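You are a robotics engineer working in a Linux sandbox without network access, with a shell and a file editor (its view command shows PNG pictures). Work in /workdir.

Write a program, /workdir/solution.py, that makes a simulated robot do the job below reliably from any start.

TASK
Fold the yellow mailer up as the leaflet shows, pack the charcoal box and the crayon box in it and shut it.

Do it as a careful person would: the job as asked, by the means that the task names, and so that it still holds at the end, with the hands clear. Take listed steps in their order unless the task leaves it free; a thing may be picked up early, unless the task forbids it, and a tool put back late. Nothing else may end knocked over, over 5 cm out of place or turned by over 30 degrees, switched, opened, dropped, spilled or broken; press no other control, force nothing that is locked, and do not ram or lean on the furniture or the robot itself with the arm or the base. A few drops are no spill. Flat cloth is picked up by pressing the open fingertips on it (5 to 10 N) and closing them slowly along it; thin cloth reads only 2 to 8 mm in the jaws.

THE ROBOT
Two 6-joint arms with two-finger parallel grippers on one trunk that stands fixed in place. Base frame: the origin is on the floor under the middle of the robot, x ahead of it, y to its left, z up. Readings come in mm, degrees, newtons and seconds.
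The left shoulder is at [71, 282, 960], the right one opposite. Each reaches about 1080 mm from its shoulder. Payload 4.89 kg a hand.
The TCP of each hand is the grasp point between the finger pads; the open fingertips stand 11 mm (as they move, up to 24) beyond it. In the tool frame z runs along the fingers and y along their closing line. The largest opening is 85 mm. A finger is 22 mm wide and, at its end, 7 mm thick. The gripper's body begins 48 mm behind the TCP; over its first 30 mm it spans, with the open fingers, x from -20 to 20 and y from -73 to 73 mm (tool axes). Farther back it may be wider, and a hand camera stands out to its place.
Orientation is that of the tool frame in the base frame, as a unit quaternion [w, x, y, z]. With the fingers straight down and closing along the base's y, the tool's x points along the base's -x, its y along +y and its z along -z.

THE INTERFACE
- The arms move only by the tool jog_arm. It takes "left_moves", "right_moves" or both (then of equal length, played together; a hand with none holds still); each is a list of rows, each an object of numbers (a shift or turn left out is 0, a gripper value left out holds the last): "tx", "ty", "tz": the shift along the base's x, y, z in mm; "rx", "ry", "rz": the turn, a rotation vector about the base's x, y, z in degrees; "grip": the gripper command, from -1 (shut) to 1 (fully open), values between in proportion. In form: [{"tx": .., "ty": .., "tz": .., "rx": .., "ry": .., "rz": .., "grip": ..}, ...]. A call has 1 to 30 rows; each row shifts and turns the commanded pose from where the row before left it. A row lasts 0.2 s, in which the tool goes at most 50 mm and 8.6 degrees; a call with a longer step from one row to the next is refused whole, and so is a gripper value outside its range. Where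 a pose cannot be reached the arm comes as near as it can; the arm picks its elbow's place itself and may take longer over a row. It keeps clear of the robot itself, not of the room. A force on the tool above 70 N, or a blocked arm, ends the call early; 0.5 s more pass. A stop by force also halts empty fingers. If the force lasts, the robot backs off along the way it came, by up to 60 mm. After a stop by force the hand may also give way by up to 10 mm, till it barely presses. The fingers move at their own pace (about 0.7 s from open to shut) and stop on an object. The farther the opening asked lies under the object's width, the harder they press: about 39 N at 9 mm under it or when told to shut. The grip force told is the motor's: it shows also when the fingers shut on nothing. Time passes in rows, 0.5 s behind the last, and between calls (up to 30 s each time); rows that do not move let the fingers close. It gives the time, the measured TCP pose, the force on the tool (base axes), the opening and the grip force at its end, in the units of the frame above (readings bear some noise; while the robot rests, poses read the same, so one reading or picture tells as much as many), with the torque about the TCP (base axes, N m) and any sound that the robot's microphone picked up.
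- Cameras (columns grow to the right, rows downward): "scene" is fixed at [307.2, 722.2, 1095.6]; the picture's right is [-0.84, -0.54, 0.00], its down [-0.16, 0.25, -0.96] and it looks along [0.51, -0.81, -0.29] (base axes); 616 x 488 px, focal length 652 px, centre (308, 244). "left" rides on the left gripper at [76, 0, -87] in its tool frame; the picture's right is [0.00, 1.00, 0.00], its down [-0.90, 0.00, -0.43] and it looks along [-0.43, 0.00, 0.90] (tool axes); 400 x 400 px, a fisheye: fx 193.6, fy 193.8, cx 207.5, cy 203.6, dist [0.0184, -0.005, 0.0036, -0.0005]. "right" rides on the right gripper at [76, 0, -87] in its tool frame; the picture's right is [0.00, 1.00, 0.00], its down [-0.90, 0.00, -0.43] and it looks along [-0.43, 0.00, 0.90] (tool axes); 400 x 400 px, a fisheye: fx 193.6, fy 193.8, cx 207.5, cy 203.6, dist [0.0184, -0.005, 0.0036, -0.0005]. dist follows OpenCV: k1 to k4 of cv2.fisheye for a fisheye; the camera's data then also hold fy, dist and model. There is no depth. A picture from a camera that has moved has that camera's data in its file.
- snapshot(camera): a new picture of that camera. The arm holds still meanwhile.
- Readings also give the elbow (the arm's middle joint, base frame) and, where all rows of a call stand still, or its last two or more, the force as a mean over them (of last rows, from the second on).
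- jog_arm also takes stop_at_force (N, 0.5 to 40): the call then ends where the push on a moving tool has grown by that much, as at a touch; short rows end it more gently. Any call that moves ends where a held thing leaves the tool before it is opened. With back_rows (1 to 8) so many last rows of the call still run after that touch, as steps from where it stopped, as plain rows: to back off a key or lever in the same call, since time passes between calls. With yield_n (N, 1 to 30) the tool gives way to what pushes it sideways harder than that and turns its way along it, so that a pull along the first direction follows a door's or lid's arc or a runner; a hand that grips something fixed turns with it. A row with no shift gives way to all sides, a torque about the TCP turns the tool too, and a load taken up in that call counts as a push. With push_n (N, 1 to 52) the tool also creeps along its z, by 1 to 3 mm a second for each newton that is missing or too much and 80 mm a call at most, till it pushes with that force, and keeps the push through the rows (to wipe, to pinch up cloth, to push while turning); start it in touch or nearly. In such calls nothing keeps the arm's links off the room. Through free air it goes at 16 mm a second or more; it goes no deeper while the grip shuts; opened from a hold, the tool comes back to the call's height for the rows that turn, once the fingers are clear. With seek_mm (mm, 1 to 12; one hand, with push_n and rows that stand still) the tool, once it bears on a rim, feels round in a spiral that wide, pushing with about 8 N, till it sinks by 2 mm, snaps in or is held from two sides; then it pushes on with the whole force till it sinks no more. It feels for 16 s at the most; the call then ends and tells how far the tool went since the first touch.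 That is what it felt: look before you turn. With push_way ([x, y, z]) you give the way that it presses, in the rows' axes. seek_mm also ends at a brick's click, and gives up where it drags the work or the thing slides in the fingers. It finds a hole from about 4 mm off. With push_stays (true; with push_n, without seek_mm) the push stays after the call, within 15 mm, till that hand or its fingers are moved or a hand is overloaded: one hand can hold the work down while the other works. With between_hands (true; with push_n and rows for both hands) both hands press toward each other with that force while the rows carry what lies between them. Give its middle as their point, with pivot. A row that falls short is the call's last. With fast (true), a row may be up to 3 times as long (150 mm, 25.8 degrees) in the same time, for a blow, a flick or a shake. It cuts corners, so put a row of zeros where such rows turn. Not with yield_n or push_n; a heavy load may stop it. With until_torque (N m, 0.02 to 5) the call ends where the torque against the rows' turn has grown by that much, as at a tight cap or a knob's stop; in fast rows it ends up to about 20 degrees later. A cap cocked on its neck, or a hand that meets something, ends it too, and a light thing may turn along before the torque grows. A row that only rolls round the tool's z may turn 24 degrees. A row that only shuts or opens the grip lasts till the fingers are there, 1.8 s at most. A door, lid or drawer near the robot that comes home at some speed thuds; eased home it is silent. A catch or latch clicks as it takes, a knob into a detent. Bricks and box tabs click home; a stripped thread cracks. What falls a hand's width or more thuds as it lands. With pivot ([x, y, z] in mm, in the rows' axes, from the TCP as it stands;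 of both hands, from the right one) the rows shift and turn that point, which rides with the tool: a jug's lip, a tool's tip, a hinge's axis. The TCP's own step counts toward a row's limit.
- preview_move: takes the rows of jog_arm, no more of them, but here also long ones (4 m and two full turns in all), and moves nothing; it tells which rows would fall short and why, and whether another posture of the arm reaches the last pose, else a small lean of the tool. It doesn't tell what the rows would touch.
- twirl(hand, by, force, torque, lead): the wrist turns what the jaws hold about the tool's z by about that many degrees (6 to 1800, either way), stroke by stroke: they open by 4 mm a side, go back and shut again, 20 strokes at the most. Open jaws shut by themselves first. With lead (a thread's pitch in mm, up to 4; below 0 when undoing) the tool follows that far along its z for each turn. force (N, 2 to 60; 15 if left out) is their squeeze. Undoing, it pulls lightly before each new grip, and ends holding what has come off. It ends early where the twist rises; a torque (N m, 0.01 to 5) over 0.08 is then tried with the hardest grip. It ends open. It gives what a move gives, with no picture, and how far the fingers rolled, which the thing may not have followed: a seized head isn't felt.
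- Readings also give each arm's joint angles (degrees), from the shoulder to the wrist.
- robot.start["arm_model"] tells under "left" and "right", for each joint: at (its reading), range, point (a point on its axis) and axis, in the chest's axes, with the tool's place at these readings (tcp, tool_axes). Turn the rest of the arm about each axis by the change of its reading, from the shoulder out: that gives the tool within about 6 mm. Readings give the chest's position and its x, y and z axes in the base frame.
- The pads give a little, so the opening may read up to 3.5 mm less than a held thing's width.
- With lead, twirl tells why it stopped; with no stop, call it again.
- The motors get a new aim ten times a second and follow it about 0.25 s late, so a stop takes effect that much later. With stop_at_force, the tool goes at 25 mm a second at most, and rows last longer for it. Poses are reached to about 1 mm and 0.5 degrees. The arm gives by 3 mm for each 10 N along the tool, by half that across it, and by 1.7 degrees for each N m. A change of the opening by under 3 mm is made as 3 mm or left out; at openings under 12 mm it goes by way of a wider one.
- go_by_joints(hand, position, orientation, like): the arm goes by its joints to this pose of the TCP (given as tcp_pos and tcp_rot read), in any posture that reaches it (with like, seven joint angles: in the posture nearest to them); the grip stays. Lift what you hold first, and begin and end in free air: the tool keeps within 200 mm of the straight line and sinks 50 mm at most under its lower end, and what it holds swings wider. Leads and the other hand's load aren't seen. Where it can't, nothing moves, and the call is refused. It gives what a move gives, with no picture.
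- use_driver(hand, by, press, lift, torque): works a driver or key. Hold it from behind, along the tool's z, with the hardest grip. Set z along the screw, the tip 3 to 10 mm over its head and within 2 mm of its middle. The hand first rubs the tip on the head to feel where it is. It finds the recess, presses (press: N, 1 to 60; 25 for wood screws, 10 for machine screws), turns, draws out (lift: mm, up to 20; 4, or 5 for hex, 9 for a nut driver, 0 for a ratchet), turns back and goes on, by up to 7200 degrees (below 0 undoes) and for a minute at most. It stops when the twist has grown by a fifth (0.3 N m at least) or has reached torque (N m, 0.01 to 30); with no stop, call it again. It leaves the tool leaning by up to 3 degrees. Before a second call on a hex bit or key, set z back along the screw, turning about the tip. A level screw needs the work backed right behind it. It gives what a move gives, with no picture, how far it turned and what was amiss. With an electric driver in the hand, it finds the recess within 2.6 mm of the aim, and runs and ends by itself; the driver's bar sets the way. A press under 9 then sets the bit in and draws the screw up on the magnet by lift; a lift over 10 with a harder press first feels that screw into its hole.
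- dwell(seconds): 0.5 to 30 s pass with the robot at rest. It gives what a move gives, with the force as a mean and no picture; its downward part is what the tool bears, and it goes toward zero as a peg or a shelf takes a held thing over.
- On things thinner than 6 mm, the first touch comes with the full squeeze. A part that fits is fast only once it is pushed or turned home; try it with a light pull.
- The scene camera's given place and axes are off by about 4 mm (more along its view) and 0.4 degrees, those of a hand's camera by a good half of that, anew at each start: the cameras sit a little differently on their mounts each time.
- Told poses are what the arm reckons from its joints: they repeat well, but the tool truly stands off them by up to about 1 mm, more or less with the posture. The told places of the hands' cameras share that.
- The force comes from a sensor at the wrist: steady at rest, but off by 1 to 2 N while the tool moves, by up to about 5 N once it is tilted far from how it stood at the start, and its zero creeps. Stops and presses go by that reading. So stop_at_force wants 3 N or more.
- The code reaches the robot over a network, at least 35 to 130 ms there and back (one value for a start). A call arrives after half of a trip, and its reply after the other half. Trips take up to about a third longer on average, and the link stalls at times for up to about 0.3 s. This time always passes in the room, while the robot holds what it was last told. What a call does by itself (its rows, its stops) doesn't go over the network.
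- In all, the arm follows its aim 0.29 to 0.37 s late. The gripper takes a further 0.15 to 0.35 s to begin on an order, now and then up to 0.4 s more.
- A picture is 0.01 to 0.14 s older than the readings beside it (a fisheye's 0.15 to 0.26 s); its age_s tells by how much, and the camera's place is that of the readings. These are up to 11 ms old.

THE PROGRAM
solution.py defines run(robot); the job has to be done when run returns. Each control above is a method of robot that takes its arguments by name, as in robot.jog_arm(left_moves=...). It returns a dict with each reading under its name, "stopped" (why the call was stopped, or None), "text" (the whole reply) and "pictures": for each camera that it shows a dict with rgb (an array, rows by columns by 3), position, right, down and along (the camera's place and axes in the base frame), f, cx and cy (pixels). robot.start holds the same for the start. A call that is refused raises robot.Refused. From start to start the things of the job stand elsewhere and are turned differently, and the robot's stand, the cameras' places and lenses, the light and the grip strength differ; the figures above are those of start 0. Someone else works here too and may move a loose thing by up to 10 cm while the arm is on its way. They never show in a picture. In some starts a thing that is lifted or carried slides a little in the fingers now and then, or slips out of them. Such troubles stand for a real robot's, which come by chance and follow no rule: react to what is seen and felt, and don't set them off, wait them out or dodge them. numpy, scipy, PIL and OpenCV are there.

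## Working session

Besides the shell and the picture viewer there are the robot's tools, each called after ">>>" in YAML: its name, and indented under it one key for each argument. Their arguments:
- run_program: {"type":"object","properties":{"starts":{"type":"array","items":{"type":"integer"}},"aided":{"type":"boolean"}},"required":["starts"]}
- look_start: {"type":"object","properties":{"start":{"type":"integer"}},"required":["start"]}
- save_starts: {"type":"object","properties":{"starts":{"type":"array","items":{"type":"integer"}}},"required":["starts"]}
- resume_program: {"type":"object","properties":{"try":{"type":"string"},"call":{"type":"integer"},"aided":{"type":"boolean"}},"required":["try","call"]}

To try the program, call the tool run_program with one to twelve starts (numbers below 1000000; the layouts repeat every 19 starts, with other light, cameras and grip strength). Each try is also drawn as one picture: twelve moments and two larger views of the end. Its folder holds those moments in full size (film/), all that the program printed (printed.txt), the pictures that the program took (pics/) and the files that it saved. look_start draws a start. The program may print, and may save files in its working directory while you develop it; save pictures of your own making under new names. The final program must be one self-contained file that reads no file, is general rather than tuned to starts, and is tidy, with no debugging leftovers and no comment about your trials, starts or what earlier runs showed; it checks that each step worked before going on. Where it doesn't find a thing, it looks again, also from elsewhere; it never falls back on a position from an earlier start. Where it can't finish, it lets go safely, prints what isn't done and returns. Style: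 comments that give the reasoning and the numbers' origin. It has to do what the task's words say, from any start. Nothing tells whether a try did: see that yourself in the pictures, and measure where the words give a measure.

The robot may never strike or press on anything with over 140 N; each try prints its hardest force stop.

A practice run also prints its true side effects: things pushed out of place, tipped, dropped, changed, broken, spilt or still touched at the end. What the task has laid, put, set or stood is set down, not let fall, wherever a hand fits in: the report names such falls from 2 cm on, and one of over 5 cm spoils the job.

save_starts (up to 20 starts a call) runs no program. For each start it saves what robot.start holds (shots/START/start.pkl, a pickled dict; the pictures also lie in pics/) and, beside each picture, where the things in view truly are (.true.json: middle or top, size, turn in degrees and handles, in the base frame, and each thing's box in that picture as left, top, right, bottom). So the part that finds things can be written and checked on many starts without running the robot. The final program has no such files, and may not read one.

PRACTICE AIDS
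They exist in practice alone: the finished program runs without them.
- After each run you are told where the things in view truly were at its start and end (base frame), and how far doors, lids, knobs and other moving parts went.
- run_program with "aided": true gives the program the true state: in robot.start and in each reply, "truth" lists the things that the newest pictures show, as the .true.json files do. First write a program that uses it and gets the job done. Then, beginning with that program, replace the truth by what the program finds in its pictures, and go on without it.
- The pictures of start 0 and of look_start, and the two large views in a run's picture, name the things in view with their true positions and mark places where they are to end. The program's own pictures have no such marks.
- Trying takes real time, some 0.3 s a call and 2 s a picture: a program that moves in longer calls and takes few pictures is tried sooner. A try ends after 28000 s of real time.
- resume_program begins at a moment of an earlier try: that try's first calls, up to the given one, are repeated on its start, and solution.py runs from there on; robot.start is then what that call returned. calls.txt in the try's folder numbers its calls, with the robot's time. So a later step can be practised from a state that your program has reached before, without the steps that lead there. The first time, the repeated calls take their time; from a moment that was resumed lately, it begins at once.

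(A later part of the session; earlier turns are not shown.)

>>> run_program:
  starts: [33,52,101,203,305,407,509,611,713,815,917,1019]
  aided: false

```text
start 33: the program ran to its end; ended at 830 s after 361 calls; force stops 0; side effects: none; picture: runs/047_start33/film.png
truly, at the start (base frame, mm): yellow mailer middle [696.0, 173.0, 741.0], turned -81.0 degrees; charcoal box middle [873.0, 408.0, 748.0], turned 21.0 degrees; yellow mailer inside top [700.0, 174.0, 743.0], turned -81.0 degrees; crayon box middle [829.0, -46.0, 748.0], turned 84.0 degrees; yellow mailer right inner wall middle [726.0, -13.0, 741.0], turned to 0.0 degrees (shut 90.0, open 0.0); yellow mailer left inner wall middle [667.0, 359.0, 741.0], turned to 0.0 degrees (shut 90.0, open 0.0); yellow mailer right wall top middle [720.0, 20.0, 741.0], turned to 0.0 degrees (shut 90.0, open 0.0); yellow mailer left wall top middle [672.0, 326.0, 741.0], turned to 0.0 degrees (shut 90.0, open 0.0); yellow mailer right front ear middle [632.0, 50.0, 741.0], turned to -0.0 degrees (shut 90.0, open 0.0); yellow mailer left outer wall middle [677.0, 293.0, 741.0], turned to -0.0 degrees (shut 90.0, open 0.0); yellow mailer right outer wall middle [715.0, 53.0, 741.0], turned to -0.0 degrees (shut 90.0, open 0.0); yellow mailer left front ear middle [597.0, 270.0, 741.0], turned to -0.0 degrees (shut 90.0, open 0.0); yellow mailer left back ear middle [761.0, 296.0, 741.0], turned to 0.0 degrees (shut 90.0, open 0.0); yellow mailer right back ear middle [796.0, 76.0, 741.0], turned to 0.0 degrees (shut 90.0, open 0.0); yellow mailer left lid wing middle [846.0, 300.0, 741.0], turned to 0.0 degrees (shut 90.0, open 0.0); yellow mailer front wall middle [613.0, 160.0, 741.0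], turned to 0.0 degrees (shut 90.0, open 0.0)
truly, at the end (base frame, mm): yellow mailer middle [663.0, 2.0, 741.0], turned -89.0 degrees; yellow mailer right wall top middle [665.0, -86.0, 803.0], turned to 80.4 degrees (shut 90.0, open 0.0); yellow mailer left wall top middle [660.0, 89.0, 803.0], turned to 79.4 degrees (shut 90.0, open 0.0); yellow mailer right outer wall middle [665.0, -89.0, 772.0], turned to 89.6 degrees (shut 90.0, open 0.0); yellow mailer left outer wall middle [660.0, 93.0, 772.0], turned to 89.6 degrees (shut 90.0, open 0.0); yellow mailer right inner wall middle [665.0, -82.0, 774.0], turned to 98.8 degrees (shut 90.0, open 0.0); yellow mailer left inner wall middle [661.0, 86.0, 774.0], turned to 99.8 degrees (shut 90.0, open 0.0); yellow mailer right lid wing middle [666.0, -74.0, 778.0], turned to 98.4 degrees (shut 90.0, open 0.0); yellow mailer lid middle [663.0, 2.0, 800.0], turned to 91.3 degrees (shut 90.0, open 0.0); yellow mailer tuck flap middle [611.0, 0.0, 771.0], turned to 88.3 degrees (shut 90.0, open 0.0); yellow mailer front wall middle [608.0, 0.0, 772.0], turned to 89.2 degrees (shut 90.0, open 0.0); leaflet middle [1060.0, 12.0, 873.0], turned -94.0 degrees
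truly, parts that move: yellow mailer right inner wall turns from 90 (shut) to 0 (open) degrees: 0 at the start, 0 to 108.5 on the way, 98.8 at the end; yellow mailer left inner wall turns from 90 (shut) to 0 (open) degrees: 0 at the start, 0 to 111.2 on the way, 99.8 at the end; yellow mailer right wall top turns from 90 (shut) to 0 (open) degrees: 0 at the start, -1.2 to 98.8 on the way, 80.4 at the end; yellow mailer left wall top turns from 90 (shut) to 0 (open) degrees: 0 at the start, -1 to 80.6 on the way, 79.4 at the end; yellow mailer right front ear turns from 90 (shut) to 0 (open) degrees: -0 at the start, -11.9 to 149.4 on the way, 89.5 at the end; yellow mailer left outer wall turns from 90 (shut) to 0 (open) degrees: -0 at the start, -0 to 91.4 on the way, 89.6 at the end; yellow mailer right outer wall turns from 90 (shut) to 0 (open) degrees: -0 at the start, -0 to 90.4 on the way, 89.6 at the end; yellow mailer left front ear turns from 90 (shut) to 0 (open) degrees: -0 at the start, -11.9 to 151 on the way, 89.5 at the end
The mailer is folded, packed and shut.
calls 361 real 1302s step 15 again {}

start 52: the program ran to its end; ended at 858 s after 361 calls; force stops 0; side effects: none; picture: runs/047_start52/film.png
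truly, at the start (base frame, mm): yellow mailer middle [696.0, 173.0, 741.0], turned -81.0 degrees; charcoal box middle [873.0, 408.0, 748.0], turned 21.0 degrees; yellow mailer inside top [700.0, 174.0, 743.0], turned -81.0 degrees; crayon box middle [829.0, -46.0, 748.0], turned 84.0 degrees; yellow mailer left inner wall middle [667.0, 359.0, 741.0], turned to 0.0 degrees (shut 90.0, open 0.0); yellow mailer right front ear middle [632.0, 50.0, 741.0], turned to -0.0 degrees (shut 90.0, open 0.0); yellow mailer left wall top middle [672.0, 326.0, 741.0], turned to 0.0 degrees (shut 90.0, open 0.0); yellow mailer right inner wall middle [726.0, -13.0, 741.0], turned to 0.0 degrees (shut 90.0, open 0.0); yellow mailer right wall top middle [720.0, 20.0, 741.0], turned to 0.0 degrees (shut 90.0, open 0.0); yellow mailer left outer wall middle [677.0, 293.0, 741.0], turned to -0.0 degrees (shut 90.0, open 0.0); yellow mailer right outer wall middle [715.0, 53.0, 741.0], turned to -0.0 degrees (shut 90.0, open 0.0); yellow mailer left front ear middle [597.0, 270.0, 741.0], turned to -0.0 degrees (shut 90.0, open 0.0); yellow mailer left back ear middle [761.0, 296.0, 741.0], turned to 0.0 degrees (shut 90.0, open 0.0); yellow mailer front wall middle [613.0, 160.0, 741.0], turned to 0.0 degrees (shut 90.0, open 0.0); yellow mailer right back ear middle [796.0, 76.0, 741.0], turned to 0.0 degrees (shut 90.0, open 0.0); yellow mailer left lid wing middle [846.0, 300.0, 741.0], turned to 0.0 degrees (shut 90.0, open 0.0)
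truly, at the end (base frame, mm): yellow mailer right wall top middle [663.0, -81.0, 803.0], turned to 81.0 degrees (shut 90.0, open 0.0); yellow mailer left wall top middle [659.0, 95.0, 803.0], turned to 85.9 degrees (shut 90.0, open 0.0); yellow mailer right outer wall middle [663.0, -84.0, 772.0], turned to 89.6 degrees (shut 90.0, open 0.0); yellow mailer left outer wall middle [658.0, 98.0, 772.0], turned to 89.6 degrees (shut 90.0, open 0.0); yellow mailer right inner wall middle [663.0, -77.0, 774.0], turned to 98.3 degrees (shut 90.0, open 0.0); yellow mailer left inner wall middle [659.0, 91.0, 773.0], turned to 93.4 degrees (shut 90.0, open 0.0); yellow mailer left lid wing middle [660.0, 84.0, 778.0], turned to 97.5 degrees (shut 90.0, open 0.0); yellow mailer lid middle [661.0, 7.0, 800.0], turned to 91.3 degrees (shut 90.0, open 0.0); yellow mailer front wall middle [606.0, 6.0, 772.0], turned to 89.2 degrees (shut 90.0, open 0.0); leaflet middle [1060.0, 12.0, 873.0], turned -94.0 degrees
truly, parts that move: yellow mailer left inner wall turns from 90 (shut) to 0 (open) degrees: 0 at the start, 0 to 113.8 on the way, 93.4 at the end; yellow mailer right front ear turns from 90 (shut) to 0 (open) degrees: -0 at the start, -9 to 150.9 on the way, 89.5 at the end; yellow mailer left wall top turns from 90 (shut) to 0 (open) degrees: 0 at the start, -0.7 to 87.2 on the way, 85.9 at the end; yellow mailer right inner wall turns from 90 (shut) to 0 (open) degrees: 0 at the start, 0 to 99.6 on the way, 98.3 at the end; yellow mailer right wall top turns from 90 (shut) to 0 (open) degrees: 0 at the start, -0.9 to 99.3 on the way, 81 at the end; yellow mailer left outer wall turns from 90 (shut) to 0 (open) degrees: -0 at the start, -0 to 91.9 on the way, 89.6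 at the end; yellow mailer right outer wall turns from 90 (shut) to 0 (open) degrees: -0 at the start, -0 to 90.4 on the way, 89.6 at the end; yellow mailer left front ear turns from 90 (shut) to 0 (open) degrees: -0 at the start, -9 to 155.8 on the way, 89.5 at the end
The mailer is folded, packed and shut.
calls 361 real 1295s step 15 again {}

start 101: the program ran to its end; ended at 934 s after 404 calls; force stops 0; side effects: none; picture: runs/047_start101/film.png
truly, at the start (base frame, mm): yellow mailer middle [707.0, 52.0, 741.0], turned -61.0 degrees; charcoal box middle [688.0, 355.0, 748.0], turned -108.0 degrees; yellow mailer inside top [710.0, 54.0, 743.0], turned -61.0 degrees; crayon box middle [789.0, -286.0, 748.0], turned 171.0 degrees; yellow mailer left inner wall middle [614.0, 216.0, 741.0], turned to 0.0 degrees (shut 90.0, open 0.0); yellow mailer left wall top middle [630.0, 187.0, 741.0], turned to 0.0 degrees (shut 90.0, open 0.0); yellow mailer left outer wall middle [647.0, 158.0, 741.0], turned to -0.0 degrees (shut 90.0, open 0.0); yellow mailer left front ear middle [580.0, 108.0, 741.0], turned to -0.0 degrees (shut 90.0, open 0.0); yellow mailer left back ear middle [724.0, 190.0, 741.0], turned to 0.0 degrees (shut 90.0, open 0.0); yellow mailer left lid wing middle [803.0, 223.0, 741.0], turned to 0.0 degrees (shut 90.0, open 0.0); yellow mailer front wall middle [633.0, 11.0, 741.0], turned to 0.0 degrees (shut 90.0, open 0.0); yellow mailer back wall middle [780.0, 93.0, 741.0], turned to -0.0 degrees (shut 90.0, open 0.0); yellow mailer right front ear middle [689.0, -86.0, 741.0], turned to -0.0 degrees (shut 90.0, open 0.0); yellow mailer lid middle [853.0, 134.0, 741.0], turned to -0.0 degrees (shut 90.0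, open 0.0); yellow mailer right wall top middle [783.0, -83.0, 741.0], turned to 0.0 degrees (shut 90.0, open 0.0); yellow mailer right outer wall middle [766.0, -54.0, 741.0], turned to -0.0 degrees (shut 90.0, open 0.0)
truly, at the end (base frame, mm): yellow mailer right wall top middle [654.0, -106.0, 803.0], turned to 80.9 degrees (shut 90.0, open 0.0); yellow mailer left wall top middle [664.0, 69.0, 803.0], turned to 82.1 degrees (shut 90.0, open 0.0); yellow mailer right outer wall middle [654.0, -110.0, 772.0], turned to 89.6 degrees (shut 90.0, open 0.0); yellow mailer left outer wall middle [664.0, 72.0, 772.0], turned to 89.6 degrees (shut 90.0, open 0.0); yellow mailer right inner wall middle [654.0, -102.0, 774.0], turned to 98.3 degrees (shut 90.0, open 0.0); yellow mailer right lid wing middle [656.0, -95.0, 778.0], turned to 97.8 degrees (shut 90.0, open 0.0); yellow mailer left inner wall middle [664.0, 65.0, 773.0], turned to 97.2 degrees (shut 90.0, open 0.0); yellow mailer left lid wing middle [664.0, 58.0, 778.0], turned to 97.6 degrees (shut 90.0, open 0.0); yellow mailer lid middle [659.0, -19.0, 800.0], turned to 91.3 degrees (shut 90.0, open 0.0); yellow mailer tuck flap middle [608.0, -16.0, 771.0], turned to 88.3 degrees (shut 90.0, open 0.0); yellow mailer front wall middle [605.0, -16.0, 772.0], turned to 89.2 degrees (shut 90.0, open 0.0); yellow mailer back wall middle [712.0, -22.0, 772.0], turned to 91.2 degrees (shut 90.0, open 0.0); leaflet middle [1082.0, 28.0, 873.0], turned -86.0 degrees
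truly, parts that move: yellow mailer left inner wall turns from 90 (shut) to 0 (open) degrees: 0 at the start, 0 to 111 on the way, 97.2 at the end; yellow mailer left wall top turns from 90 (shut) to 0 (open) degrees: 0 at the start, -1 to 83.5 on the way, 82.1 at the end; yellow mailer left outer wall turns from 90 (shut) to 0 (open) degrees: -0 at the start, -0 to 91.9 on the way, 89.6 at the end; yellow mailer left front ear turns from 90 (shut) to 0 (open) degrees: -0 at the start, -11.4 to 152 on the way, 89.5 at the end; yellow mailer left back ear turns from 90 (shut) to 0 (open) degrees: 0 at the start, -0.7 to 156 on the way, 89.5 at the end; yellow mailer left lid wing turns from 90 (shut) to 0 (open) degrees: 0 at the start, 0 to 168.5 on the way, 97.6 at the end; yellow mailer front wall turns from 90 (shut) to 0 (open) degrees: 0 at the start, 0 to 140.4 on the way, 89.2 at the end; yellow mailer back wall turns from 90 (shut) to 0 (open) degrees: -0 at the start, -0 to 140.4 on the way, 91.2 at the end
The mailer is folded, packed and shut.
calls 404 real 1515s step 15 again {10: 2}

start 203: the program ran to its end; ended at 844 s after 358 calls; force stops 0; side effects: none; picture: runs/047_start203/film.png
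truly, at the start (base frame, mm): yellow mailer middle [738.0, 66.0, 741.0], turned -124.0 degrees; charcoal box middle [653.0, 277.0, 748.0], turned 35.0 degrees; yellow mailer inside top [742.0, 63.0, 743.0], turned -124.0 degrees; crayon box middle [652.0, -209.0, 748.0], turned -75.0 degrees; yellow mailer right inner wall middle [633.0, -91.0, 741.0], turned to 0.0 degrees (shut 90.0, open 0.0); yellow mailer left front ear middle [732.0, 204.0, 741.0], turned to -0.0 degrees (shut 90.0, open 0.0); yellow mailer front wall middle [669.0, 113.0, 741.0], turned to 0.0 degrees (shut 90.0, open 0.0); yellow mailer right wall top middle [651.0, -63.0, 741.0], turned to 0.0 degrees (shut 90.0, open 0.0); yellow mailer right outer wall middle [670.0, -35.0, 741.0], turned to -0.0 degrees (shut 90.0, open 0.0); yellow mailer right front ear middle [607.0, 20.0, 741.0], turned to -0.0 degrees (shut 90.0, open 0.0); yellow mailer left outer wall middle [806.0, 166.0, 741.0], turned to -0.0 degrees (shut 90.0, open 0.0); yellow mailer left wall top middle [825.0, 194.0, 741.0], turned to 0.0 degrees (shut 90.0, open 0.0); yellow mailer left inner wall middle [844.0, 222.0, 741.0], turned to 0.0 degrees (shut 90.0, open 0.0); yellow mailer right back ear middle [745.0, -73.0, 741.0], turned to 0.0 degrees (shut 90.0, open 0.0); yellow mailer left back ear middle [870.0, 111.0, 741.0], turned to 0.0 degrees (shut 90.0, open 0.0); yellow mailer back wall middle [808.0, 18.0, 741.0], turned to -0.0 degrees (shut 90.0, open 0.0)
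truly, at the end (base frame, mm): yellow mailer left wall top middle [659.0, 90.0, 803.0], turned to 79.5 degrees (shut 90.0, open 0.0); yellow mailer right wall top middle [657.0, -85.0, 803.0], turned to 81.0 degrees (shut 90.0, open 0.0); yellow mailer left outer wall middle [659.0, 93.0, 772.0], turned to 89.6 degrees (shut 90.0, open 0.0); yellow mailer right outer wall middle [657.0, -89.0, 772.0], turned to 89.6 degrees (shut 90.0, open 0.0); yellow mailer left inner wall middle [659.0, 86.0, 774.0], turned to 99.7 degrees (shut 90.0, open 0.0); yellow mailer right inner wall middle [657.0, -82.0, 774.0], turned to 98.2 degrees (shut 90.0, open 0.0); yellow mailer right lid wing middle [658.0, -74.0, 778.0], turned to 98.6 degrees (shut 90.0, open 0.0); yellow mailer lid middle [658.0, 2.0, 800.0], turned to 91.3 degrees (shut 90.0, open 0.0); yellow mailer front wall middle [604.0, 3.0, 772.0], turned to 89.2 degrees (shut 90.0, open 0.0)
truly, parts that move: yellow mailer right inner wall turns from 90 (shut) to 0 (open) degrees: 0 at the start, 0 to 99.6 on the way, 98.2 at the end; yellow mailer left front ear turns from 90 (shut) to 0 (open) degrees: -0 at the start, -10.8 to 154.1 on the way, 89.5 at the end; yellow mailer front wall turns from 90 (shut) to 0 (open) degrees: 0 at the start, 0 to 140.1 on the way, 89.2 at the end; yellow mailer right wall top turns from 90 (shut) to 0 (open) degrees: 0 at the start, -0.5 to 98.9 on the way, 81 at the end; yellow mailer right outer wall turns from 90 (shut) to 0 (open) degrees: -0 at the start, -0 to 90.4 on the way, 89.6 at the end; yellow mailer right front ear turns from 90 (shut) to 0 (open) degrees: -0 at the start, -10.8 to 148.7 on the way, 89.5 at the end; yellow mailer left outer wall turns from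 90 (shut) to 0 (open) degrees: -0 at the start, -0 to 92.1 on the way, 89.6 at the end; yellow mailer left wall top turns from 90 (shut) to 0 (open) degrees: 0 at the start, -0.6 to 81.5 on the way, 79.5 at the end
The mailer is folded, packed and shut.
calls 358 real 1315s step 15 again {}

start 305: the program ran to its end; ended at 840 s after 355 calls; force stops 0; side effects: none; picture: runs/047_start305/film.png
truly, at the start (base frame, mm): yellow mailer middle [631.0, 72.0, 741.0], turned -80.0 degrees; charcoal box middle [792.0, 328.0, 748.0], turned 64.0 degrees; yellow mailer inside top [634.0, 72.0, 743.0], turned -80.0 degrees; crayon box middle [685.0, -235.0, 748.0], turned 79.0 degrees; yellow mailer right inner wall middle [662.0, -114.0, 741.0], turned to 0.0 degrees (shut 90.0, open 0.0); yellow mailer right wall top middle [657.0, -81.0, 741.0], turned to 0.0 degrees (shut 90.0, open 0.0); yellow mailer left inner wall middle [599.0, 258.0, 741.0], turned to 0.0 degrees (shut 90.0, open 0.0); yellow mailer right outer wall middle [651.0, -48.0, 741.0], turned to -0.0 degrees (shut 90.0, open 0.0); yellow mailer right front ear middle [567.0, -52.0, 741.0], turned to -0.0 degrees (shut 90.0, open 0.0); yellow mailer left wall top middle [604.0, 225.0, 741.0], turned to 0.0 degrees (shut 90.0, open 0.0); yellow mailer right back ear middle [731.0, -24.0, 741.0], turned to 0.0 degrees (shut 90.0, open 0.0); yellow mailer left back ear middle [694.0, 195.0, 741.0], turned to 0.0 degrees (shut 90.0, open 0.0); yellow mailer left outer wall middle [610.0, 191.0, 741.0], turned to -0.0 degrees (shut 90.0, open 0.0); yellow mailer left lid wing middle [779.0, 200.0, 741.0], turned to 0.0 degrees (shut 90.0, open 0.0); yellow mailer right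 lid wing middle [813.0, 0.0, 741.0], turned to 0.0 degrees (shut 90.0, open 0.0); yellow mailer left front ear middle [530.0, 167.0, 741.0], turned to -0.0 degrees (shut 90.0, open 0.0)
truly, at the end (base frame, mm): yellow mailer right wall top middle [658.0, -73.0, 803.0], turned to 80.8 degrees (shut 90.0, open 0.0); yellow mailer left wall top middle [652.0, 102.0, 803.0], turned to 84.0 degrees (shut 90.0, open 0.0); yellow mailer right outer wall middle [658.0, -77.0, 772.0], turned to 89.6 degrees (shut 90.0, open 0.0); yellow mailer left outer wall middle [652.0, 105.0, 772.0], turned to 89.6 degrees (shut 90.0, open 0.0); yellow mailer right inner wall middle [658.0, -69.0, 774.0], turned to 98.4 degrees (shut 90.0, open 0.0); yellow mailer left inner wall middle [652.0, 98.0, 773.0], turned to 95.3 degrees (shut 90.0, open 0.0); yellow mailer left lid wing middle [653.0, 92.0, 778.0], turned to 95.3 degrees (shut 90.0, open 0.0); yellow mailer lid middle [655.0, 14.0, 800.0], turned to 91.3 degrees (shut 90.0, open 0.0); yellow mailer front wall middle [601.0, 13.0, 772.0], turned to 89.2 degrees (shut 90.0, open 0.0)
truly, parts that move: yellow mailer right inner wall turns from 90 (shut) to 0 (open) degrees: 0 at the start, 0 to 108.5 on the way, 98.4 at the end; yellow mailer right wall top turns from 90 (shut) to 0 (open) degrees: 0 at the start, -1.1 to 99.4 on the way, 80.8 at the end; yellow mailer left inner wall turns from 90 (shut) to 0 (open) degrees: 0 at the start, 0 to 109.7 on the way, 95.3 at the end; yellow mailer right outer wall turns from 90 (shut) to 0 (open) degrees: -0 at the start, -0 to 90.4 on the way, 89.6 at the end; yellow mailer right front ear turns from 90 (shut) to 0 (open) degrees: -0 at the start, -8.9 to 150.7 on the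 way, 89.5 at the end; yellow mailer left wall top turns from 90 (shut) to 0 (open) degrees: 0 at the start, -0.5 to 85.4 on the way, 84 at the end; yellow mailer right back ear turns from 90 (shut) to 0 (open) degrees: 0 at the start, -10.3 to 152.7 on the way, 89.5 at the end; yellow mailer left back ear turns from 90 (shut) to 0 (open) degrees: 0 at the start, -0.8 to 153.5 on the way, 89.5 at the end
The mailer is folded, packed and shut.
calls 355 real 1293s step 15 again {}

start 407: the program ran to its end; ended at 852 s after 369 calls; force stops 0; side effects: none; picture: runs/047_start407/film.png
truly, at the start (base frame, mm): yellow mailer middle [677.0, 42.0, 741.0], turned -151.0 degrees; charcoal box middle [763.0, 326.0, 748.0], turned 3.0 degrees; yellow mailer inside top [679.0, 38.0, 743.0], turned -151.0 degrees; crayon box middle [736.0, -369.0, 748.0], turned -155.0 degrees; yellow mailer left front ear middle [735.0, 168.0, 741.0], turned to -0.0 degrees (shut 90.0, open 0.0); yellow mailer front wall middle [637.0, 116.0, 741.0], turned to 0.0 degrees (shut 90.0, open 0.0); yellow mailer left outer wall middle [784.0, 100.0, 741.0], turned to -0.0 degrees (shut 90.0, open 0.0); yellow mailer left wall top middle [814.0, 116.0, 741.0], turned to 0.0 degrees (shut 90.0, open 0.0); yellow mailer right lid wing middle [668.0, -154.0, 741.0], turned to 0.0 degrees (shut 90.0, open 0.0); yellow mailer right back ear middle [619.0, -85.0, 741.0], turned to 0.0 degrees (shut 90.0, open 0.0); yellow mailer left inner wall middle [843.0, 132.0, 741.0], turned to 0.0 degrees (shut 90.0, open 0.0); yellow mailer right inner wall middle [511.0, -48.0, 741.0], turned to -0.0 degrees (shut 90.0, open 0.0); yellow mailer right wall top middle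 [541.0, -33.0, 741.0], turned to -0.0 degrees (shut 90.0, open 0.0); yellow mailer right outer wall middle [570.0, -16.0, 741.0], turned to -0.0 degrees (shut 90.0, open 0.0); yellow mailer right front ear middle [540.0, 62.0, 741.0], turned to -0.0 degrees (shut 90.0, open 0.0); yellow mailer lid middle [757.0, -106.0, 741.0], turned to -0.0 degrees (shut 90.0, open 0.0)
truly, at the end (base frame, mm): yellow mailer right wall top middle [659.0, -86.0, 803.0], turned to 80.0 degrees (shut 90.0, open 0.0); yellow mailer left wall top middle [661.0, 90.0, 803.0], turned to 83.8 degrees (shut 90.0, open 0.0); yellow mailer right outer wall middle [659.0, -89.0, 772.0], turned to 89.6 degrees (shut 90.0, open 0.0); yellow mailer left outer wall middle [661.0, 93.0, 772.0], turned to 89.6 degrees (shut 90.0, open 0.0); yellow mailer right inner wall middle [659.0, -82.0, 774.0], turned to 99.3 degrees (shut 90.0, open 0.0); yellow mailer right lid wing middle [660.0, -75.0, 778.0], turned to 97.4 degrees (shut 90.0, open 0.0); yellow mailer left inner wall middle [661.0, 86.0, 773.0], turned to 95.5 degrees (shut 90.0, open 0.0); yellow mailer left lid wing middle [662.0, 78.0, 778.0], turned to 97.4 degrees (shut 90.0, open 0.0); yellow mailer lid middle [660.0, 2.0, 800.0], turned to 91.3 degrees (shut 90.0, open 0.0); yellow mailer front wall middle [606.0, 2.0, 772.0], turned to 89.2 degrees (shut 90.0, open 0.0); leaflet middle [1044.0, 136.0, 873.0], turned -93.0 degrees
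truly, parts that move: yellow mailer left front ear turns from 90 (shut) to 0 (open) degrees: -0 at the start, -10.7 to 152.4 on the way, 89.5 at the end; yellow mailer front wall turns from 90 (shut) to 0 (open) degrees: 0 at the start, 0 to 140 on the way, 89.2 at the end; yellow mailer left outer wall turns from 90 (shut) to 0 (open) degrees: -0 at the start, -0 to 92 on the way, 89.6 at the end; yellow mailer left wall top turns from 90 (shut) to 0 (open) degrees: 0 at the start, -1.1 to 85.1 on the way, 83.8 at the end; yellow mailer right lid wing turns from 90 (shut) to 0 (open) degrees: 0 at the start, -18.6 to 167.9 on the way, 97.4 at the end; yellow mailer right back ear turns from 90 (shut) to 0 (open) degrees: 0 at the start, -9.2 to 151.5 on the way, 89.5 at the end; yellow mailer left inner wall turns from 90 (shut) to 0 (open) degrees: 0 at the start, 0 to 110.7 on the way, 95.5 at the end; yellow mailer right inner wall turns from 90 (shut) to 0 (open) degrees: -0 at the start, -0 to 107.7 on the way, 99.3 at the end
The mailer is folded, packed and shut.
calls 369 real 1304s step 15 again {}

start 509: the program ran to its end; ended at 837 s after 361 calls; force stops 0; side effects: none; picture: runs/047_start509/film.png
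truly, at the start (base frame, mm): yellow mailer middle [682.0, 83.0, 741.0], turned -95.0 degrees; charcoal box middle [848.0, 355.0, 748.0], turned 118.0 degrees; yellow mailer inside top [686.0, 82.0, 743.0], turned -95.0 degrees; crayon box middle [667.0, -207.0, 748.0], turned 8.0 degrees; yellow mailer left inner wall middle [700.0, 271.0, 741.0], turned to 0.0 degrees (shut 90.0, open 0.0); yellow mailer left wall top middle [697.0, 237.0, 741.0], turned to 0.0 degrees (shut 90.0, open 0.0); yellow mailer left outer wall middle [694.0, 204.0, 741.0], turned to -0.0 degrees (shut 90.0, open 0.0); yellow mailer left front ear middle [610.0, 201.0, 741.0], turned to -0.0 degrees (shut 90.0, open 0.0); yellow mailer left back ear middle [775.0, 186.0, 741.0], turned to 0.0 degrees (shut 90.0, open 0.0); yellow mailer front wall middle [599.0, 91.0, 741.0], turned to 0.0 degrees (shut 90.0, open 0.0); yellow mailer left lid wing middle [859.0, 169.0, 741.0], turned to 0.0 degrees (shut 90.0, open 0.0); yellow mailer right inner wall middle [665.0, -105.0, 741.0], turned to 0.0 degrees (shut 90.0, open 0.0); yellow mailer back wall middle [767.0, 75.0, 741.0], turned to -0.0 degrees (shut 90.0, open 0.0); yellow mailer right front ear middle [589.0, -20.0, 741.0], turned to -0.0 degrees (shut 90.0, open 0.0); yellow mailer right wall top middle [668.0, -72.0, 741.0], turned to 0.0 degrees (shut 90.0, open 0.0); yellow mailer right outer wall middle [671.0, -38.0, 741.0], turned to -0.0 degrees (shut 90.0, open 0.0)
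truly, at the end (base frame, mm): yellow mailer right wall top middle [661.0, -93.0, 803.0], turned to 80.0 degrees (shut 90.0, open 0.0); yellow mailer left wall top middle [654.0, 83.0, 803.0], turned to 81.8 degrees (shut 90.0, open 0.0); yellow mailer right outer wall middle [661.0, -96.0, 772.0], turned to 89.6 degrees (shut 90.0, open 0.0); yellow mailer left outer wall middle [654.0, 86.0, 772.0], turned to 89.6 degrees (shut 90.0, open 0.0); yellow mailer right inner wall middle [660.0, -89.0, 774.0], turned to 99.2 degrees (shut 90.0, open 0.0); yellow mailer left inner wall middle [654.0, 79.0, 774.0], turned to 97.5 degrees (shut 90.0, open 0.0); yellow mailer lid middle [658.0, -5.0, 800.0], turned to 91.3 degrees (shut 90.0, open 0.0); yellow mailer front wall middle [603.0, -7.0, 772.0], turned to 89.2 degrees (shut 90.0, open 0.0)
truly, parts that move: yellow mailer left inner wall turns from 90 (shut) to 0 (open) degrees: 0 at the start, 0 to 110.5 on the way, 97.5 at the end; yellow mailer left wall top turns from 90 (shut) to 0 (open) degrees: 0 at the start, -0.7 to 83.1 on the way, 81.8 at the end; yellow mailer left outer wall turns from 90 (shut) to 0 (open) degrees: -0 at the start, -0 to 91.5 on the way, 89.6 at the end; yellow mailer left front ear turns from 90 (shut) to 0 (open) degrees: -0 at the start, -9 to 152.9 on the way, 89.5 at the end; yellow mailer left back ear turns from 90 (shut) to 0 (open) degrees: 0 at the start, -0.8 to 156 on the way, 89.5 at the end; yellow mailer front wall turns from 90 (shut) to 0 (open) degrees: 0 at the start, 0 to 139.2 on the way, 89.2 at the end; yellow mailer left lid wing turns from 90 (shut) to 0 (open) degrees: 0 at the start, 0 to 166.9 on the way, 96.6 at the end; yellow mailer right inner wall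 turns from 90 (shut) to 0 (open) degrees: 0 at the start, 0 to 108.6 on the way, 99.2 at the end
The mailer is folded, packed and shut.
calls 361 real 1296s step 15 again {}

start 611: the program ran to its end; ended at 905 s after 385 calls; force stops 0; side effects: none; picture: runs/047_start611/film.png
truly, at the start (base frame, mm): yellow mailer middle [711.0, 14.0, 741.0], turned -26.0 degrees; charcoal box middle [638.0, 381.0, 748.0], turned -98.0 degrees; yellow mailer inside top [712.0, 17.0, 743.0], turned -26.0 degrees; crayon box middle [620.0, -418.0, 748.0], turned 72.0 degrees; yellow mailer left inner wall middle [540.0, 95.0, 741.0], turned to 0.0 degrees (shut 90.0, open 0.0); yellow mailer left wall top middle [570.0, 81.0, 741.0], turned to -0.0 degrees (shut 90.0, open 0.0); yellow mailer left back ear middle [646.0, 137.0, 741.0], turned to 0.0 degrees (shut 90.0, open 0.0); yellow mailer left lid wing middle [691.0, 209.0, 741.0], turned to 0.0 degrees (shut 90.0, open 0.0); yellow mailer left outer wall middle [601.0, 66.0, 741.0], turned to -0.0 degrees (shut 90.0, open 0.0); yellow mailer right front ear middle [775.0, -109.0, 741.0], turned to -0.0 degrees (shut 90.0, open 0.0); yellow mailer left front ear middle [574.0, -13.0, 741.0], turned to -0.0 degrees (shut 90.0, open 0.0); yellow mailer back wall middle [747.0, 90.0, 741.0], turned to -0.0 degrees (shut 90.0, open 0.0); yellow mailer front wall middle [674.0, -62.0, 741.0], turned to 0.0 degrees (shut 90.0, open 0.0); yellow mailer lid middle [783.0, 165.0, 741.0], turned to -0.0 degrees (shut 90.0, open 0.0); yellow mailer tuck flap middle [817.0, 236.0, 741.0], turned to -0.0 degrees (shut 90.0, open 0.0); yellow mailer right outer wall middle [820.0, -39.0, 741.0],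 turned to -0.0 degrees (shut 90.0, open 0.0)
truly, at the end (base frame, mm): yellow mailer right wall top middle [661.0, -85.0, 803.0], turned to 81.7 degrees (shut 90.0, open 0.0); yellow mailer left wall top middle [652.0, 90.0, 803.0], turned to 79.0 degrees (shut 90.0, open 0.0); yellow mailer right outer wall middle [661.0, -88.0, 772.0], turned to 89.6 degrees (shut 90.0, open 0.0); yellow mailer left outer wall middle [652.0, 94.0, 772.0], turned to 89.6 degrees (shut 90.0, open 0.0); yellow mailer right inner wall middle [660.0, -81.0, 774.0], turned to 97.6 degrees (shut 90.0, open 0.0); yellow mailer right lid wing middle [661.0, -74.0, 778.0], turned to 97.6 degrees (shut 90.0, open 0.0); yellow mailer left inner wall middle [653.0, 87.0, 774.0], turned to 100.2 degrees (shut 90.0, open 0.0); yellow mailer lid middle [657.0, 3.0, 800.0], turned to 91.3 degrees (shut 90.0, open 0.0); yellow mailer front wall middle [602.0, 0.0, 772.0], turned to 89.2 degrees (shut 90.0, open 0.0); leaflet middle [1063.0, -42.0, 873.0], turned -93.0 degrees
truly, parts that move: yellow mailer left inner wall turns from 90 (shut) to 0 (open) degrees: 0 at the start, 0 to 116.1 on the way, 100.2 at the end; yellow mailer left wall top turns from 90 (shut) to 0 (open) degrees: -0 at the start, -1.1 to 80.4 on the way, 79 at the end; yellow mailer left back ear turns from 90 (shut) to 0 (open) degrees: 0 at the start, -0.8 to 157.1 on the way, 89.5 at the end; yellow mailer left lid wing turns from 90 (shut) to 0 (open) degrees: 0 at the start, 0 to 169.3 on the way, 98.2 at the end; yellow mailer left outer wall turns from 90 (shut) to 0 (open) degrees: -0 at the start, -0 to 91.9 on the way, 89.6 at the end; yellow mailer right front ear turns from 90 (shut) to 0 (open) degrees: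 -0 at the start, -11.9 to 149.7 on the way, 89.5 at the end; yellow mailer left front ear turns from 90 (shut) to 0 (open) degrees: -0 at the start, -11.9 to 151.5 on the way, 89.5 at the end; yellow mailer back wall turns from 90 (shut) to 0 (open) degrees: -0 at the start, -0 to 140.3 on the way, 91.2 at the end
The mailer is folded, packed and shut.
calls 385 real 1453s step 15 again {4: 2}

start 713: the program ran to its end; ended at 852 s after 367 calls; force stops 0; side effects: none; picture: runs/047_start713/film.png
truly, at the start (base frame, mm): yellow mailer middle [772.0, -80.0, 741.0], turned -11.0 degrees; charcoal box middle [688.0, 325.0, 748.0], turned 42.0 degrees; yellow mailer inside top [773.0, -76.0, 743.0], turned -11.0 degrees; crayon box middle [755.0, -303.0, 748.0], turned 160.0 degrees; yellow mailer left front ear middle [647.0, -139.0, 741.0], turned to -0.0 degrees (shut 90.0, open 0.0); yellow mailer left lid wing middle [705.0, 105.0, 741.0], turned to 0.0 degrees (shut 90.0, open 0.0); yellow mailer front wall middle [755.0, -162.0, 741.0], turned to 0.0 degrees (shut 90.0, open 0.0); yellow mailer left back ear middle [679.0, 24.0, 741.0], turned to 0.0 degrees (shut 90.0, open 0.0); yellow mailer left inner wall middle [587.0, -42.0, 741.0], turned to 0.0 degrees (shut 90.0, open 0.0); yellow mailer left wall top middle [620.0, -49.0, 741.0], turned to 0.0 degrees (shut 90.0, open 0.0); yellow mailer left outer wall middle [653.0, -56.0, 741.0], turned to -0.0 degrees (shut 90.0, open 0.0); yellow mailer right front ear middle [865.0, -183.0, 741.0], turned to -0.0 degrees (shut 90.0, open 0.0); yellow mailer lid middle [805.0, 85.0, 741.0], turned to -0.0 degrees (shut 90.0, open 0.0); yellow mailer tuck flap middle [821.0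, 162.0, 741.0], turned to -0.0 degrees (shut 90.0, open 0.0); yellow mailer back wall middle [789.0, 3.0, 741.0], turned to -0.0 degrees (shut 90.0, open 0.0)
truly, at the end (base frame, mm): yellow mailer right wall top middle [660.0, -91.0, 803.0], turned to 80.9 degrees (shut 90.0, open 0.0); yellow mailer left wall top middle [651.0, 84.0, 803.0], turned to 81.4 degrees (shut 90.0, open 0.0); yellow mailer right outer wall middle [660.0, -94.0, 772.0], turned to 89.6 degrees (shut 90.0, open 0.0); yellow mailer left outer wall middle [651.0, 88.0, 772.0], turned to 89.6 degrees (shut 90.0, open 0.0); yellow mailer right inner wall middle [660.0, -87.0, 774.0], turned to 98.3 degrees (shut 90.0, open 0.0); yellow mailer left inner wall middle [651.0, 80.0, 774.0], turned to 97.8 degrees (shut 90.0, open 0.0); yellow mailer left lid wing middle [652.0, 73.0, 778.0], turned to 96.7 degrees (shut 90.0, open 0.0); yellow mailer lid middle [656.0, -3.0, 800.0], turned to 91.3 degrees (shut 90.0, open 0.0); yellow mailer front wall middle [601.0, -6.0, 772.0], turned to 89.2 degrees (shut 90.0, open 0.0)
truly, parts that move: yellow mailer left front ear turns from 90 (shut) to 0 (open) degrees: -0 at the start, -8.3 to 154.3 on the way, 89.5 at the end; yellow mailer left lid wing turns from 90 (shut) to 0 (open) degrees: 0 at the start, 0 to 166.9 on the way, 96.7 at the end; yellow mailer front wall turns from 90 (shut) to 0 (open) degrees: 0 at the start, 0 to 138.9 on the way, 89.2 at the end; yellow mailer left back ear turns from 90 (shut) to 0 (open) degrees: 0 at the start, -0.7 to 158.3 on the way, 89.5 at the end; yellow mailer left inner wall turns from 90 (shut) to 0 (open) degrees: 0 at the start, 0 to 110.8 on the way, 97.8 at the end; yellow mailer left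 wall top turns from 90 (shut) to 0 (open) degrees: 0 at the start, -1 to 82.7 on the way, 81.4 at the end; yellow mailer left outer wall turns from 90 (shut) to 0 (open) degrees: -0 at the start, -0 to 91.7 on the way, 89.6 at the end; yellow mailer right front ear turns from 90 (shut) to 0 (open) degrees: -0 at the start, -8.3 to 149.8 on the way, 89.5 at the end
The mailer is folded, packed and shut.
calls 367 real 1300s step 15 again {}

start 815: the program ran to its end; ended at 886 s after 384 calls; force stops 0; side effects: none; picture: runs/047_start815/film.png
truly, at the start (base frame, mm): yellow mailer middle [760.0, 2.0, 741.0], turned 64.0 degrees; charcoal box middle [684.0, 341.0, 748.0], turned 85.0 degrees; yellow mailer inside top [756.0, 4.0, 743.0], turned 64.0 degrees; crayon box middle [792.0, -284.0, 748.0], turned -12.0 degrees; yellow mailer left inner wall middle [676.0, -167.0, 741.0], turned to 0.0 degrees (shut 90.0, open 0.0); yellow mailer left wall top middle [691.0, -137.0, 741.0], turned to 0.0 degrees (shut 90.0, open 0.0); yellow mailer left outer wall middle [706.0, -107.0, 741.0], turned to -0.0 degrees (shut 90.0, open 0.0); yellow mailer left back ear middle [636.0, -61.0, 741.0], turned to 0.0 degrees (shut 90.0, open 0.0); yellow mailer right lid wing middle [655.0, 168.0, 741.0], turned to 0.0 degrees (shut 90.0, open 0.0); yellow mailer tuck flap middle [539.0, 112.0, 741.0], turned to -0.0 degrees (shut 90.0, open 0.0); yellow mailer left front ear middle [785.0, -135.0, 741.0], turned to -0.0 degrees (shut 90.0, open 0.0); yellow mailer lid middle [610.0, 76.0, 741.0], turned to -0.0 degrees (shut 90.0, open 0.0); yellow mailer left lid wing middle [564.0, -15.0, 741.0], turned to 0.0 degrees (shut 90.0, open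 0.0); yellow mailer right back ear middle [735.0, 139.0, 741.0], turned to 0.0 degrees (shut 90.0, open 0.0); yellow mailer back wall middle [684.0, 40.0, 741.0], turned to -0.0 degrees (shut 90.0, open 0.0); yellow mailer front wall middle [835.0, -35.0, 741.0], turned to 0.0 degrees (shut 90.0, open 0.0)
truly, at the end (base frame, mm): yellow mailer right wall top middle [660.0, -87.0, 803.0], turned to 80.6 degrees (shut 90.0, open 0.0); yellow mailer left wall top middle [654.0, 89.0, 803.0], turned to 82.0 degrees (shut 90.0, open 0.0); yellow mailer right outer wall middle [660.0, -90.0, 772.0], turned to 89.6 degrees (shut 90.0, open 0.0); yellow mailer left outer wall middle [654.0, 92.0, 772.0], turned to 89.6 degrees (shut 90.0, open 0.0); yellow mailer right inner wall middle [660.0, -83.0, 774.0], turned to 98.6 degrees (shut 90.0, open 0.0); yellow mailer left inner wall middle [654.0, 85.0, 773.0], turned to 97.3 degrees (shut 90.0, open 0.0); yellow mailer lid middle [657.0, 1.0, 800.0], turned to 91.3 degrees (shut 90.0, open 0.0); yellow mailer front wall middle [603.0, -1.0, 772.0], turned to 89.2 degrees (shut 90.0, open 0.0); yellow mailer back wall middle [710.0, 3.0, 772.0], turned to 91.2 degrees (shut 90.0, open 0.0); leaflet middle [1041.0, -71.0, 873.0], turned -106.0 degrees
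truly, parts that move: yellow mailer left inner wall turns from 90 (shut) to 0 (open) degrees: 0 at the start, 0 to 110.9 on the way, 97.3 at the end; yellow mailer left wall top turns from 90 (shut) to 0 (open) degrees: 0 at the start, -1.3 to 83.3 on the way, 82 at the end; yellow mailer left outer wall turns from 90 (shut) to 0 (open) degrees: -0 at the start, -0 to 91.6 on the way, 89.6 at the end; yellow mailer left back ear turns from 90 (shut) to 0 (open) degrees: 0 at the start, -0.7 to 155.2 on the way, 89.5 at the end; yellow mailer right lid wing turns from 90 (shut) to 0 (open) degrees: 0 at the start, -20.2 to 166.3 on the way, 96.5 at the end; yellow mailer tuck flap turns from 90 (shut) to 0 (open) degrees: -0 at the start, -0 to 112.3 on the way, 88.3 at the end; yellow mailer left front ear turns from 90 (shut) to 0 (open) degrees: -0 at the start, -10.3 to 152.9 on the way, 89.5 at the end; yellow mailer lid turns from 90 (shut) to 0 (open) degrees: -0 at the start, -19.9 to 91.3 on the way, 91.3 at the end
The mailer is folded, packed and shut.
calls 384 real 1447s step 15 again {}

start 917: the program ran to its end; ended at 884 s after 388 calls; force stops 0; side effects: none; picture: runs/047_start917/film.png
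truly, at the start (base frame, mm): yellow mailer middle [698.0, 84.0, 741.0], turned 121.0 degrees; charcoal box middle [834.0, 260.0, 748.0], turned -156.0 degrees; yellow mailer inside top [694.0, 82.0, 743.0], turned 121.0 degrees; crayon box middle [720.0, -353.0, 748.0], turned 138.0 degrees; yellow mailer left lid wing middle [608.0, -91.0, 741.0], turned to 0.0 degrees (shut 90.0, open 0.0); yellow mailer right wall top middle [617.0, 216.0, 741.0], turned to 0.0 degrees (shut 90.0, open 0.0); yellow mailer right inner wall middle [599.0, 245.0, 741.0], turned to 0.0 degrees (shut 90.0, open 0.0); yellow mailer right outer wall middle [634.0, 187.0, 741.0], turned to -0.0 degrees (shut 90.0, open 0.0); yellow mailer right front ear middle [711.0, 222.0, 741.0], turned to -0.0 degrees (shut 90.0, open 0.0); yellow mailer right back ear middle [569.0, 135.0, 741.0], turned to 0.0 degrees (shut 90.0, open 0.0); yellow mailer tuck flap middle [487.0, -45.0, 741.0], turned to -0.0 degrees (shut 90.0, open 0.0); yellow mailer left back ear middle [685.0, -55.0, 741.0], turned to 0.0 degrees (shut 90.0, open 0.0); yellow mailer lid middle [555.0, -4.0, 741.0], turned to -0.0 degrees (shut 90.0, open 0.0); yellow mailer front wall middle [769.0, 128.0, 741.0], turned to 0.0 degrees (shut 90.0, open 0.0); yellow mailer right lid wing middle [501.0, 83.0, 741.0], turned to 0.0 degrees (shut 90.0, open 0.0); yellow mailer back wall middle [625.0, 39.0, 741.0], turned to -0.0 degrees (shut 90.0, open 0.0)
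truly, at the end (base frame, mm): yellow mailer right wall top middle [659.0, -85.0, 803.0], turned to 80.2 degrees (shut 90.0, open 0.0); yellow mailer left wall top middle [657.0, 90.0, 803.0], turned to 80.0 degrees (shut 90.0, open 0.0); yellow mailer right outer wall middle [659.0, -88.0, 772.0], turned to 89.6 degrees (shut 90.0, open 0.0); yellow mailer left outer wall middle [657.0, 94.0, 772.0], turned to 89.6 degrees (shut 90.0, open 0.0); yellow mailer right inner wall middle [659.0, -81.0, 774.0], turned to 99.0 degrees (shut 90.0, open 0.0); yellow mailer left inner wall middle [657.0, 87.0, 774.0], turned to 99.2 degrees (shut 90.0, open 0.0); yellow mailer left lid wing middle [658.0, 80.0, 778.0], turned to 96.7 degrees (shut 90.0, open 0.0); yellow mailer lid middle [658.0, 3.0, 800.0], turned to 91.3 degrees (shut 90.0, open 0.0); yellow mailer front wall middle [603.0, 2.0, 772.0], turned to 89.2 degrees (shut 90.0, open 0.0); leaflet middle [1064.0, -8.0, 873.0], turned -88.0 degrees
truly, parts that move: yellow mailer left lid wing turns from 90 (shut) to 0 (open) degrees: 0 at the start, 0 to 166.7 on the way, 96.7 at the end; yellow mailer right wall top turns from 90 (shut) to 0 (open) degrees: 0 at the start, -0.8 to 99 on the way, 80.2 at the end; yellow mailer right inner wall turns from 90 (shut) to 0 (open) degrees: 0 at the start, 0 to 110.2 on the way, 99 at the end; yellow mailer right outer wall turns from 90 (shut) to 0 (open) degrees: -0 at the start, -0 to 90.4 on the way, 89.6 at the end; yellow mailer right front ear turns from 90 (shut) to 0 (open) degrees: -0 at the start, -9.6 to 149.4 on the way, 89.5 at the end; yellow mailer right back ear turns from 90 (shut) to 0 (open) degrees: 0 at the start, -11 to 151.8 on the way, 89.5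 at the end; yellow mailer tuck flap turns from 90 (shut) to 0 (open) degrees: -0 at the start, -0 to 115.9 on the way, 88.3 at the end; yellow mailer left back ear turns from 90 (shut) to 0 (open) degrees: 0 at the start, -0.9 to 154.9 on the way, 89.5 at the end
The mailer is folded, packed and shut.
calls 388 real 1338s step 15 again {}

start 1019: the program ran to its end; ended at 848 s after 353 calls; force stops 0; side effects: none; picture: runs/047_start1019/film.png
truly, at the start (base frame, mm): yellow mailer middle [634.0, 36.0, 741.0], turned -97.0 degrees; charcoal box middle [817.0, 216.0, 748.0], turned -14.0 degrees; yellow mailer inside top [638.0, 35.0, 743.0], turned -97.0 degrees; crayon box middle [790.0, -199.0, 748.0], turned 34.0 degrees; yellow mailer right inner wall middle [611.0, -152.0, 741.0], turned to 0.0 degrees (shut 90.0, open 0.0); yellow mailer right wall top middle [615.0, -119.0, 741.0], turned to 0.0 degrees (shut 90.0, open 0.0); yellow mailer right front ear middle [538.0, -64.0, 741.0], turned to -0.0 degrees (shut 90.0, open 0.0); yellow mailer right outer wall middle [619.0, -85.0, 741.0], turned to -0.0 degrees (shut 90.0, open 0.0); yellow mailer right back ear middle [703.0, -85.0, 741.0], turned to 0.0 degrees (shut 90.0, open 0.0); yellow mailer front wall middle [551.0, 46.0, 741.0], turned to 0.0 degrees (shut 90.0, open 0.0); yellow mailer left inner wall middle [658.0, 223.0, 741.0], turned to 0.0 degrees (shut 90.0, open 0.0); yellow mailer left wall top middle [654.0, 190.0, 741.0], turned to 0.0 degrees (shut 90.0, open 0.0); yellow mailer left outer wall middle [650.0, 156.0, 741.0], turned to -0.0 degrees (shut 90.0, open 0.0); yellow mailer left front ear middle [566.0, 156.0, 741.0], turned to -0.0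 degrees (shut 90.0, open 0.0); yellow mailer left back ear middle [731.0, 135.0, 741.0], turned to 0.0 degrees (shut 90.0, open 0.0); yellow mailer back wall middle [718.0, 25.0, 741.0], turned to -0.0 degrees (shut 90.0, open 0.0)
truly, at the end (base frame, mm): yellow mailer middle [658.0, 5.0, 741.0], turned -89.0 degrees; yellow mailer right wall top middle [659.0, -83.0, 803.0], turned to 81.3 degrees (shut 90.0, open 0.0); yellow mailer left wall top middle [657.0, 93.0, 803.0], turned to 82.4 degrees (shut 90.0, open 0.0); yellow mailer right outer wall middle [659.0, -86.0, 772.0], turned to 89.6 degrees (shut 90.0, open 0.0); yellow mailer left outer wall middle [657.0, 96.0, 772.0], turned to 89.6 degrees (shut 90.0, open 0.0); yellow mailer right inner wall middle [659.0, -79.0, 774.0], turned to 97.9 degrees (shut 90.0, open 0.0); yellow mailer left inner wall middle [657.0, 89.0, 773.0], turned to 96.9 degrees (shut 90.0, open 0.0); yellow mailer right lid wing middle [660.0, -72.0, 778.0], turned to 95.5 degrees (shut 90.0, open 0.0); yellow mailer left lid wing middle [658.0, 81.0, 778.0], turned to 98.8 degrees (shut 90.0, open 0.0); yellow mailer lid middle [658.0, 5.0, 800.0], turned to 91.4 degrees (shut 90.0, open 0.0); yellow mailer tuck flap middle [607.0, 4.0, 771.0], turned to 88.2 degrees (shut 90.0, open 0.0); yellow mailer front wall middle [604.0, 4.0, 772.0], turned to 89.2 degrees (shut 90.0, open 0.0)
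truly, parts that move: yellow mailer right inner wall turns from 90 (shut) to 0 (open) degrees: 0 at the start, 0 to 99.3 on the way, 97.9 at the end; yellow mailer right wall top turns from 90 (shut) to 0 (open) degrees: 0 at the start, -1 to 99.3 on the way, 81.3 at the end; yellow mailer right front ear turns from 90 (shut) to 0 (open) degrees: -0 at the start, -10.3 to 150.7 on the way, 89.5 at the end; yellow mailer right outer wall turns from 90 (shut) to 0 (open) degrees: -0 at the start, -0 to 90.4 on the way, 89.6 at the end; yellow mailer right back ear turns from 90 (shut) to 0 (open) degrees: 0 at the start, -11.2 to 149.5 on the way, 89.5 at the end; yellow mailer front wall turns from 90 (shut) to 0 (open) degrees: 0 at the start, 0 to 139.8 on the way, 89.2 at the end; yellow mailer left inner wall turns from 90 (shut) to 0 (open) degrees: 0 at the start, 0 to 110.5 on the way, 96.9 at the end; yellow mailer left wall top turns from 90 (shut) to 0 (open) degrees: 0 at the start, -0.6 to 83.7 on the way, 82.4 at the end
The mailer is folded, packed and shut.
calls 353 real 1341s step 15 again {}
```

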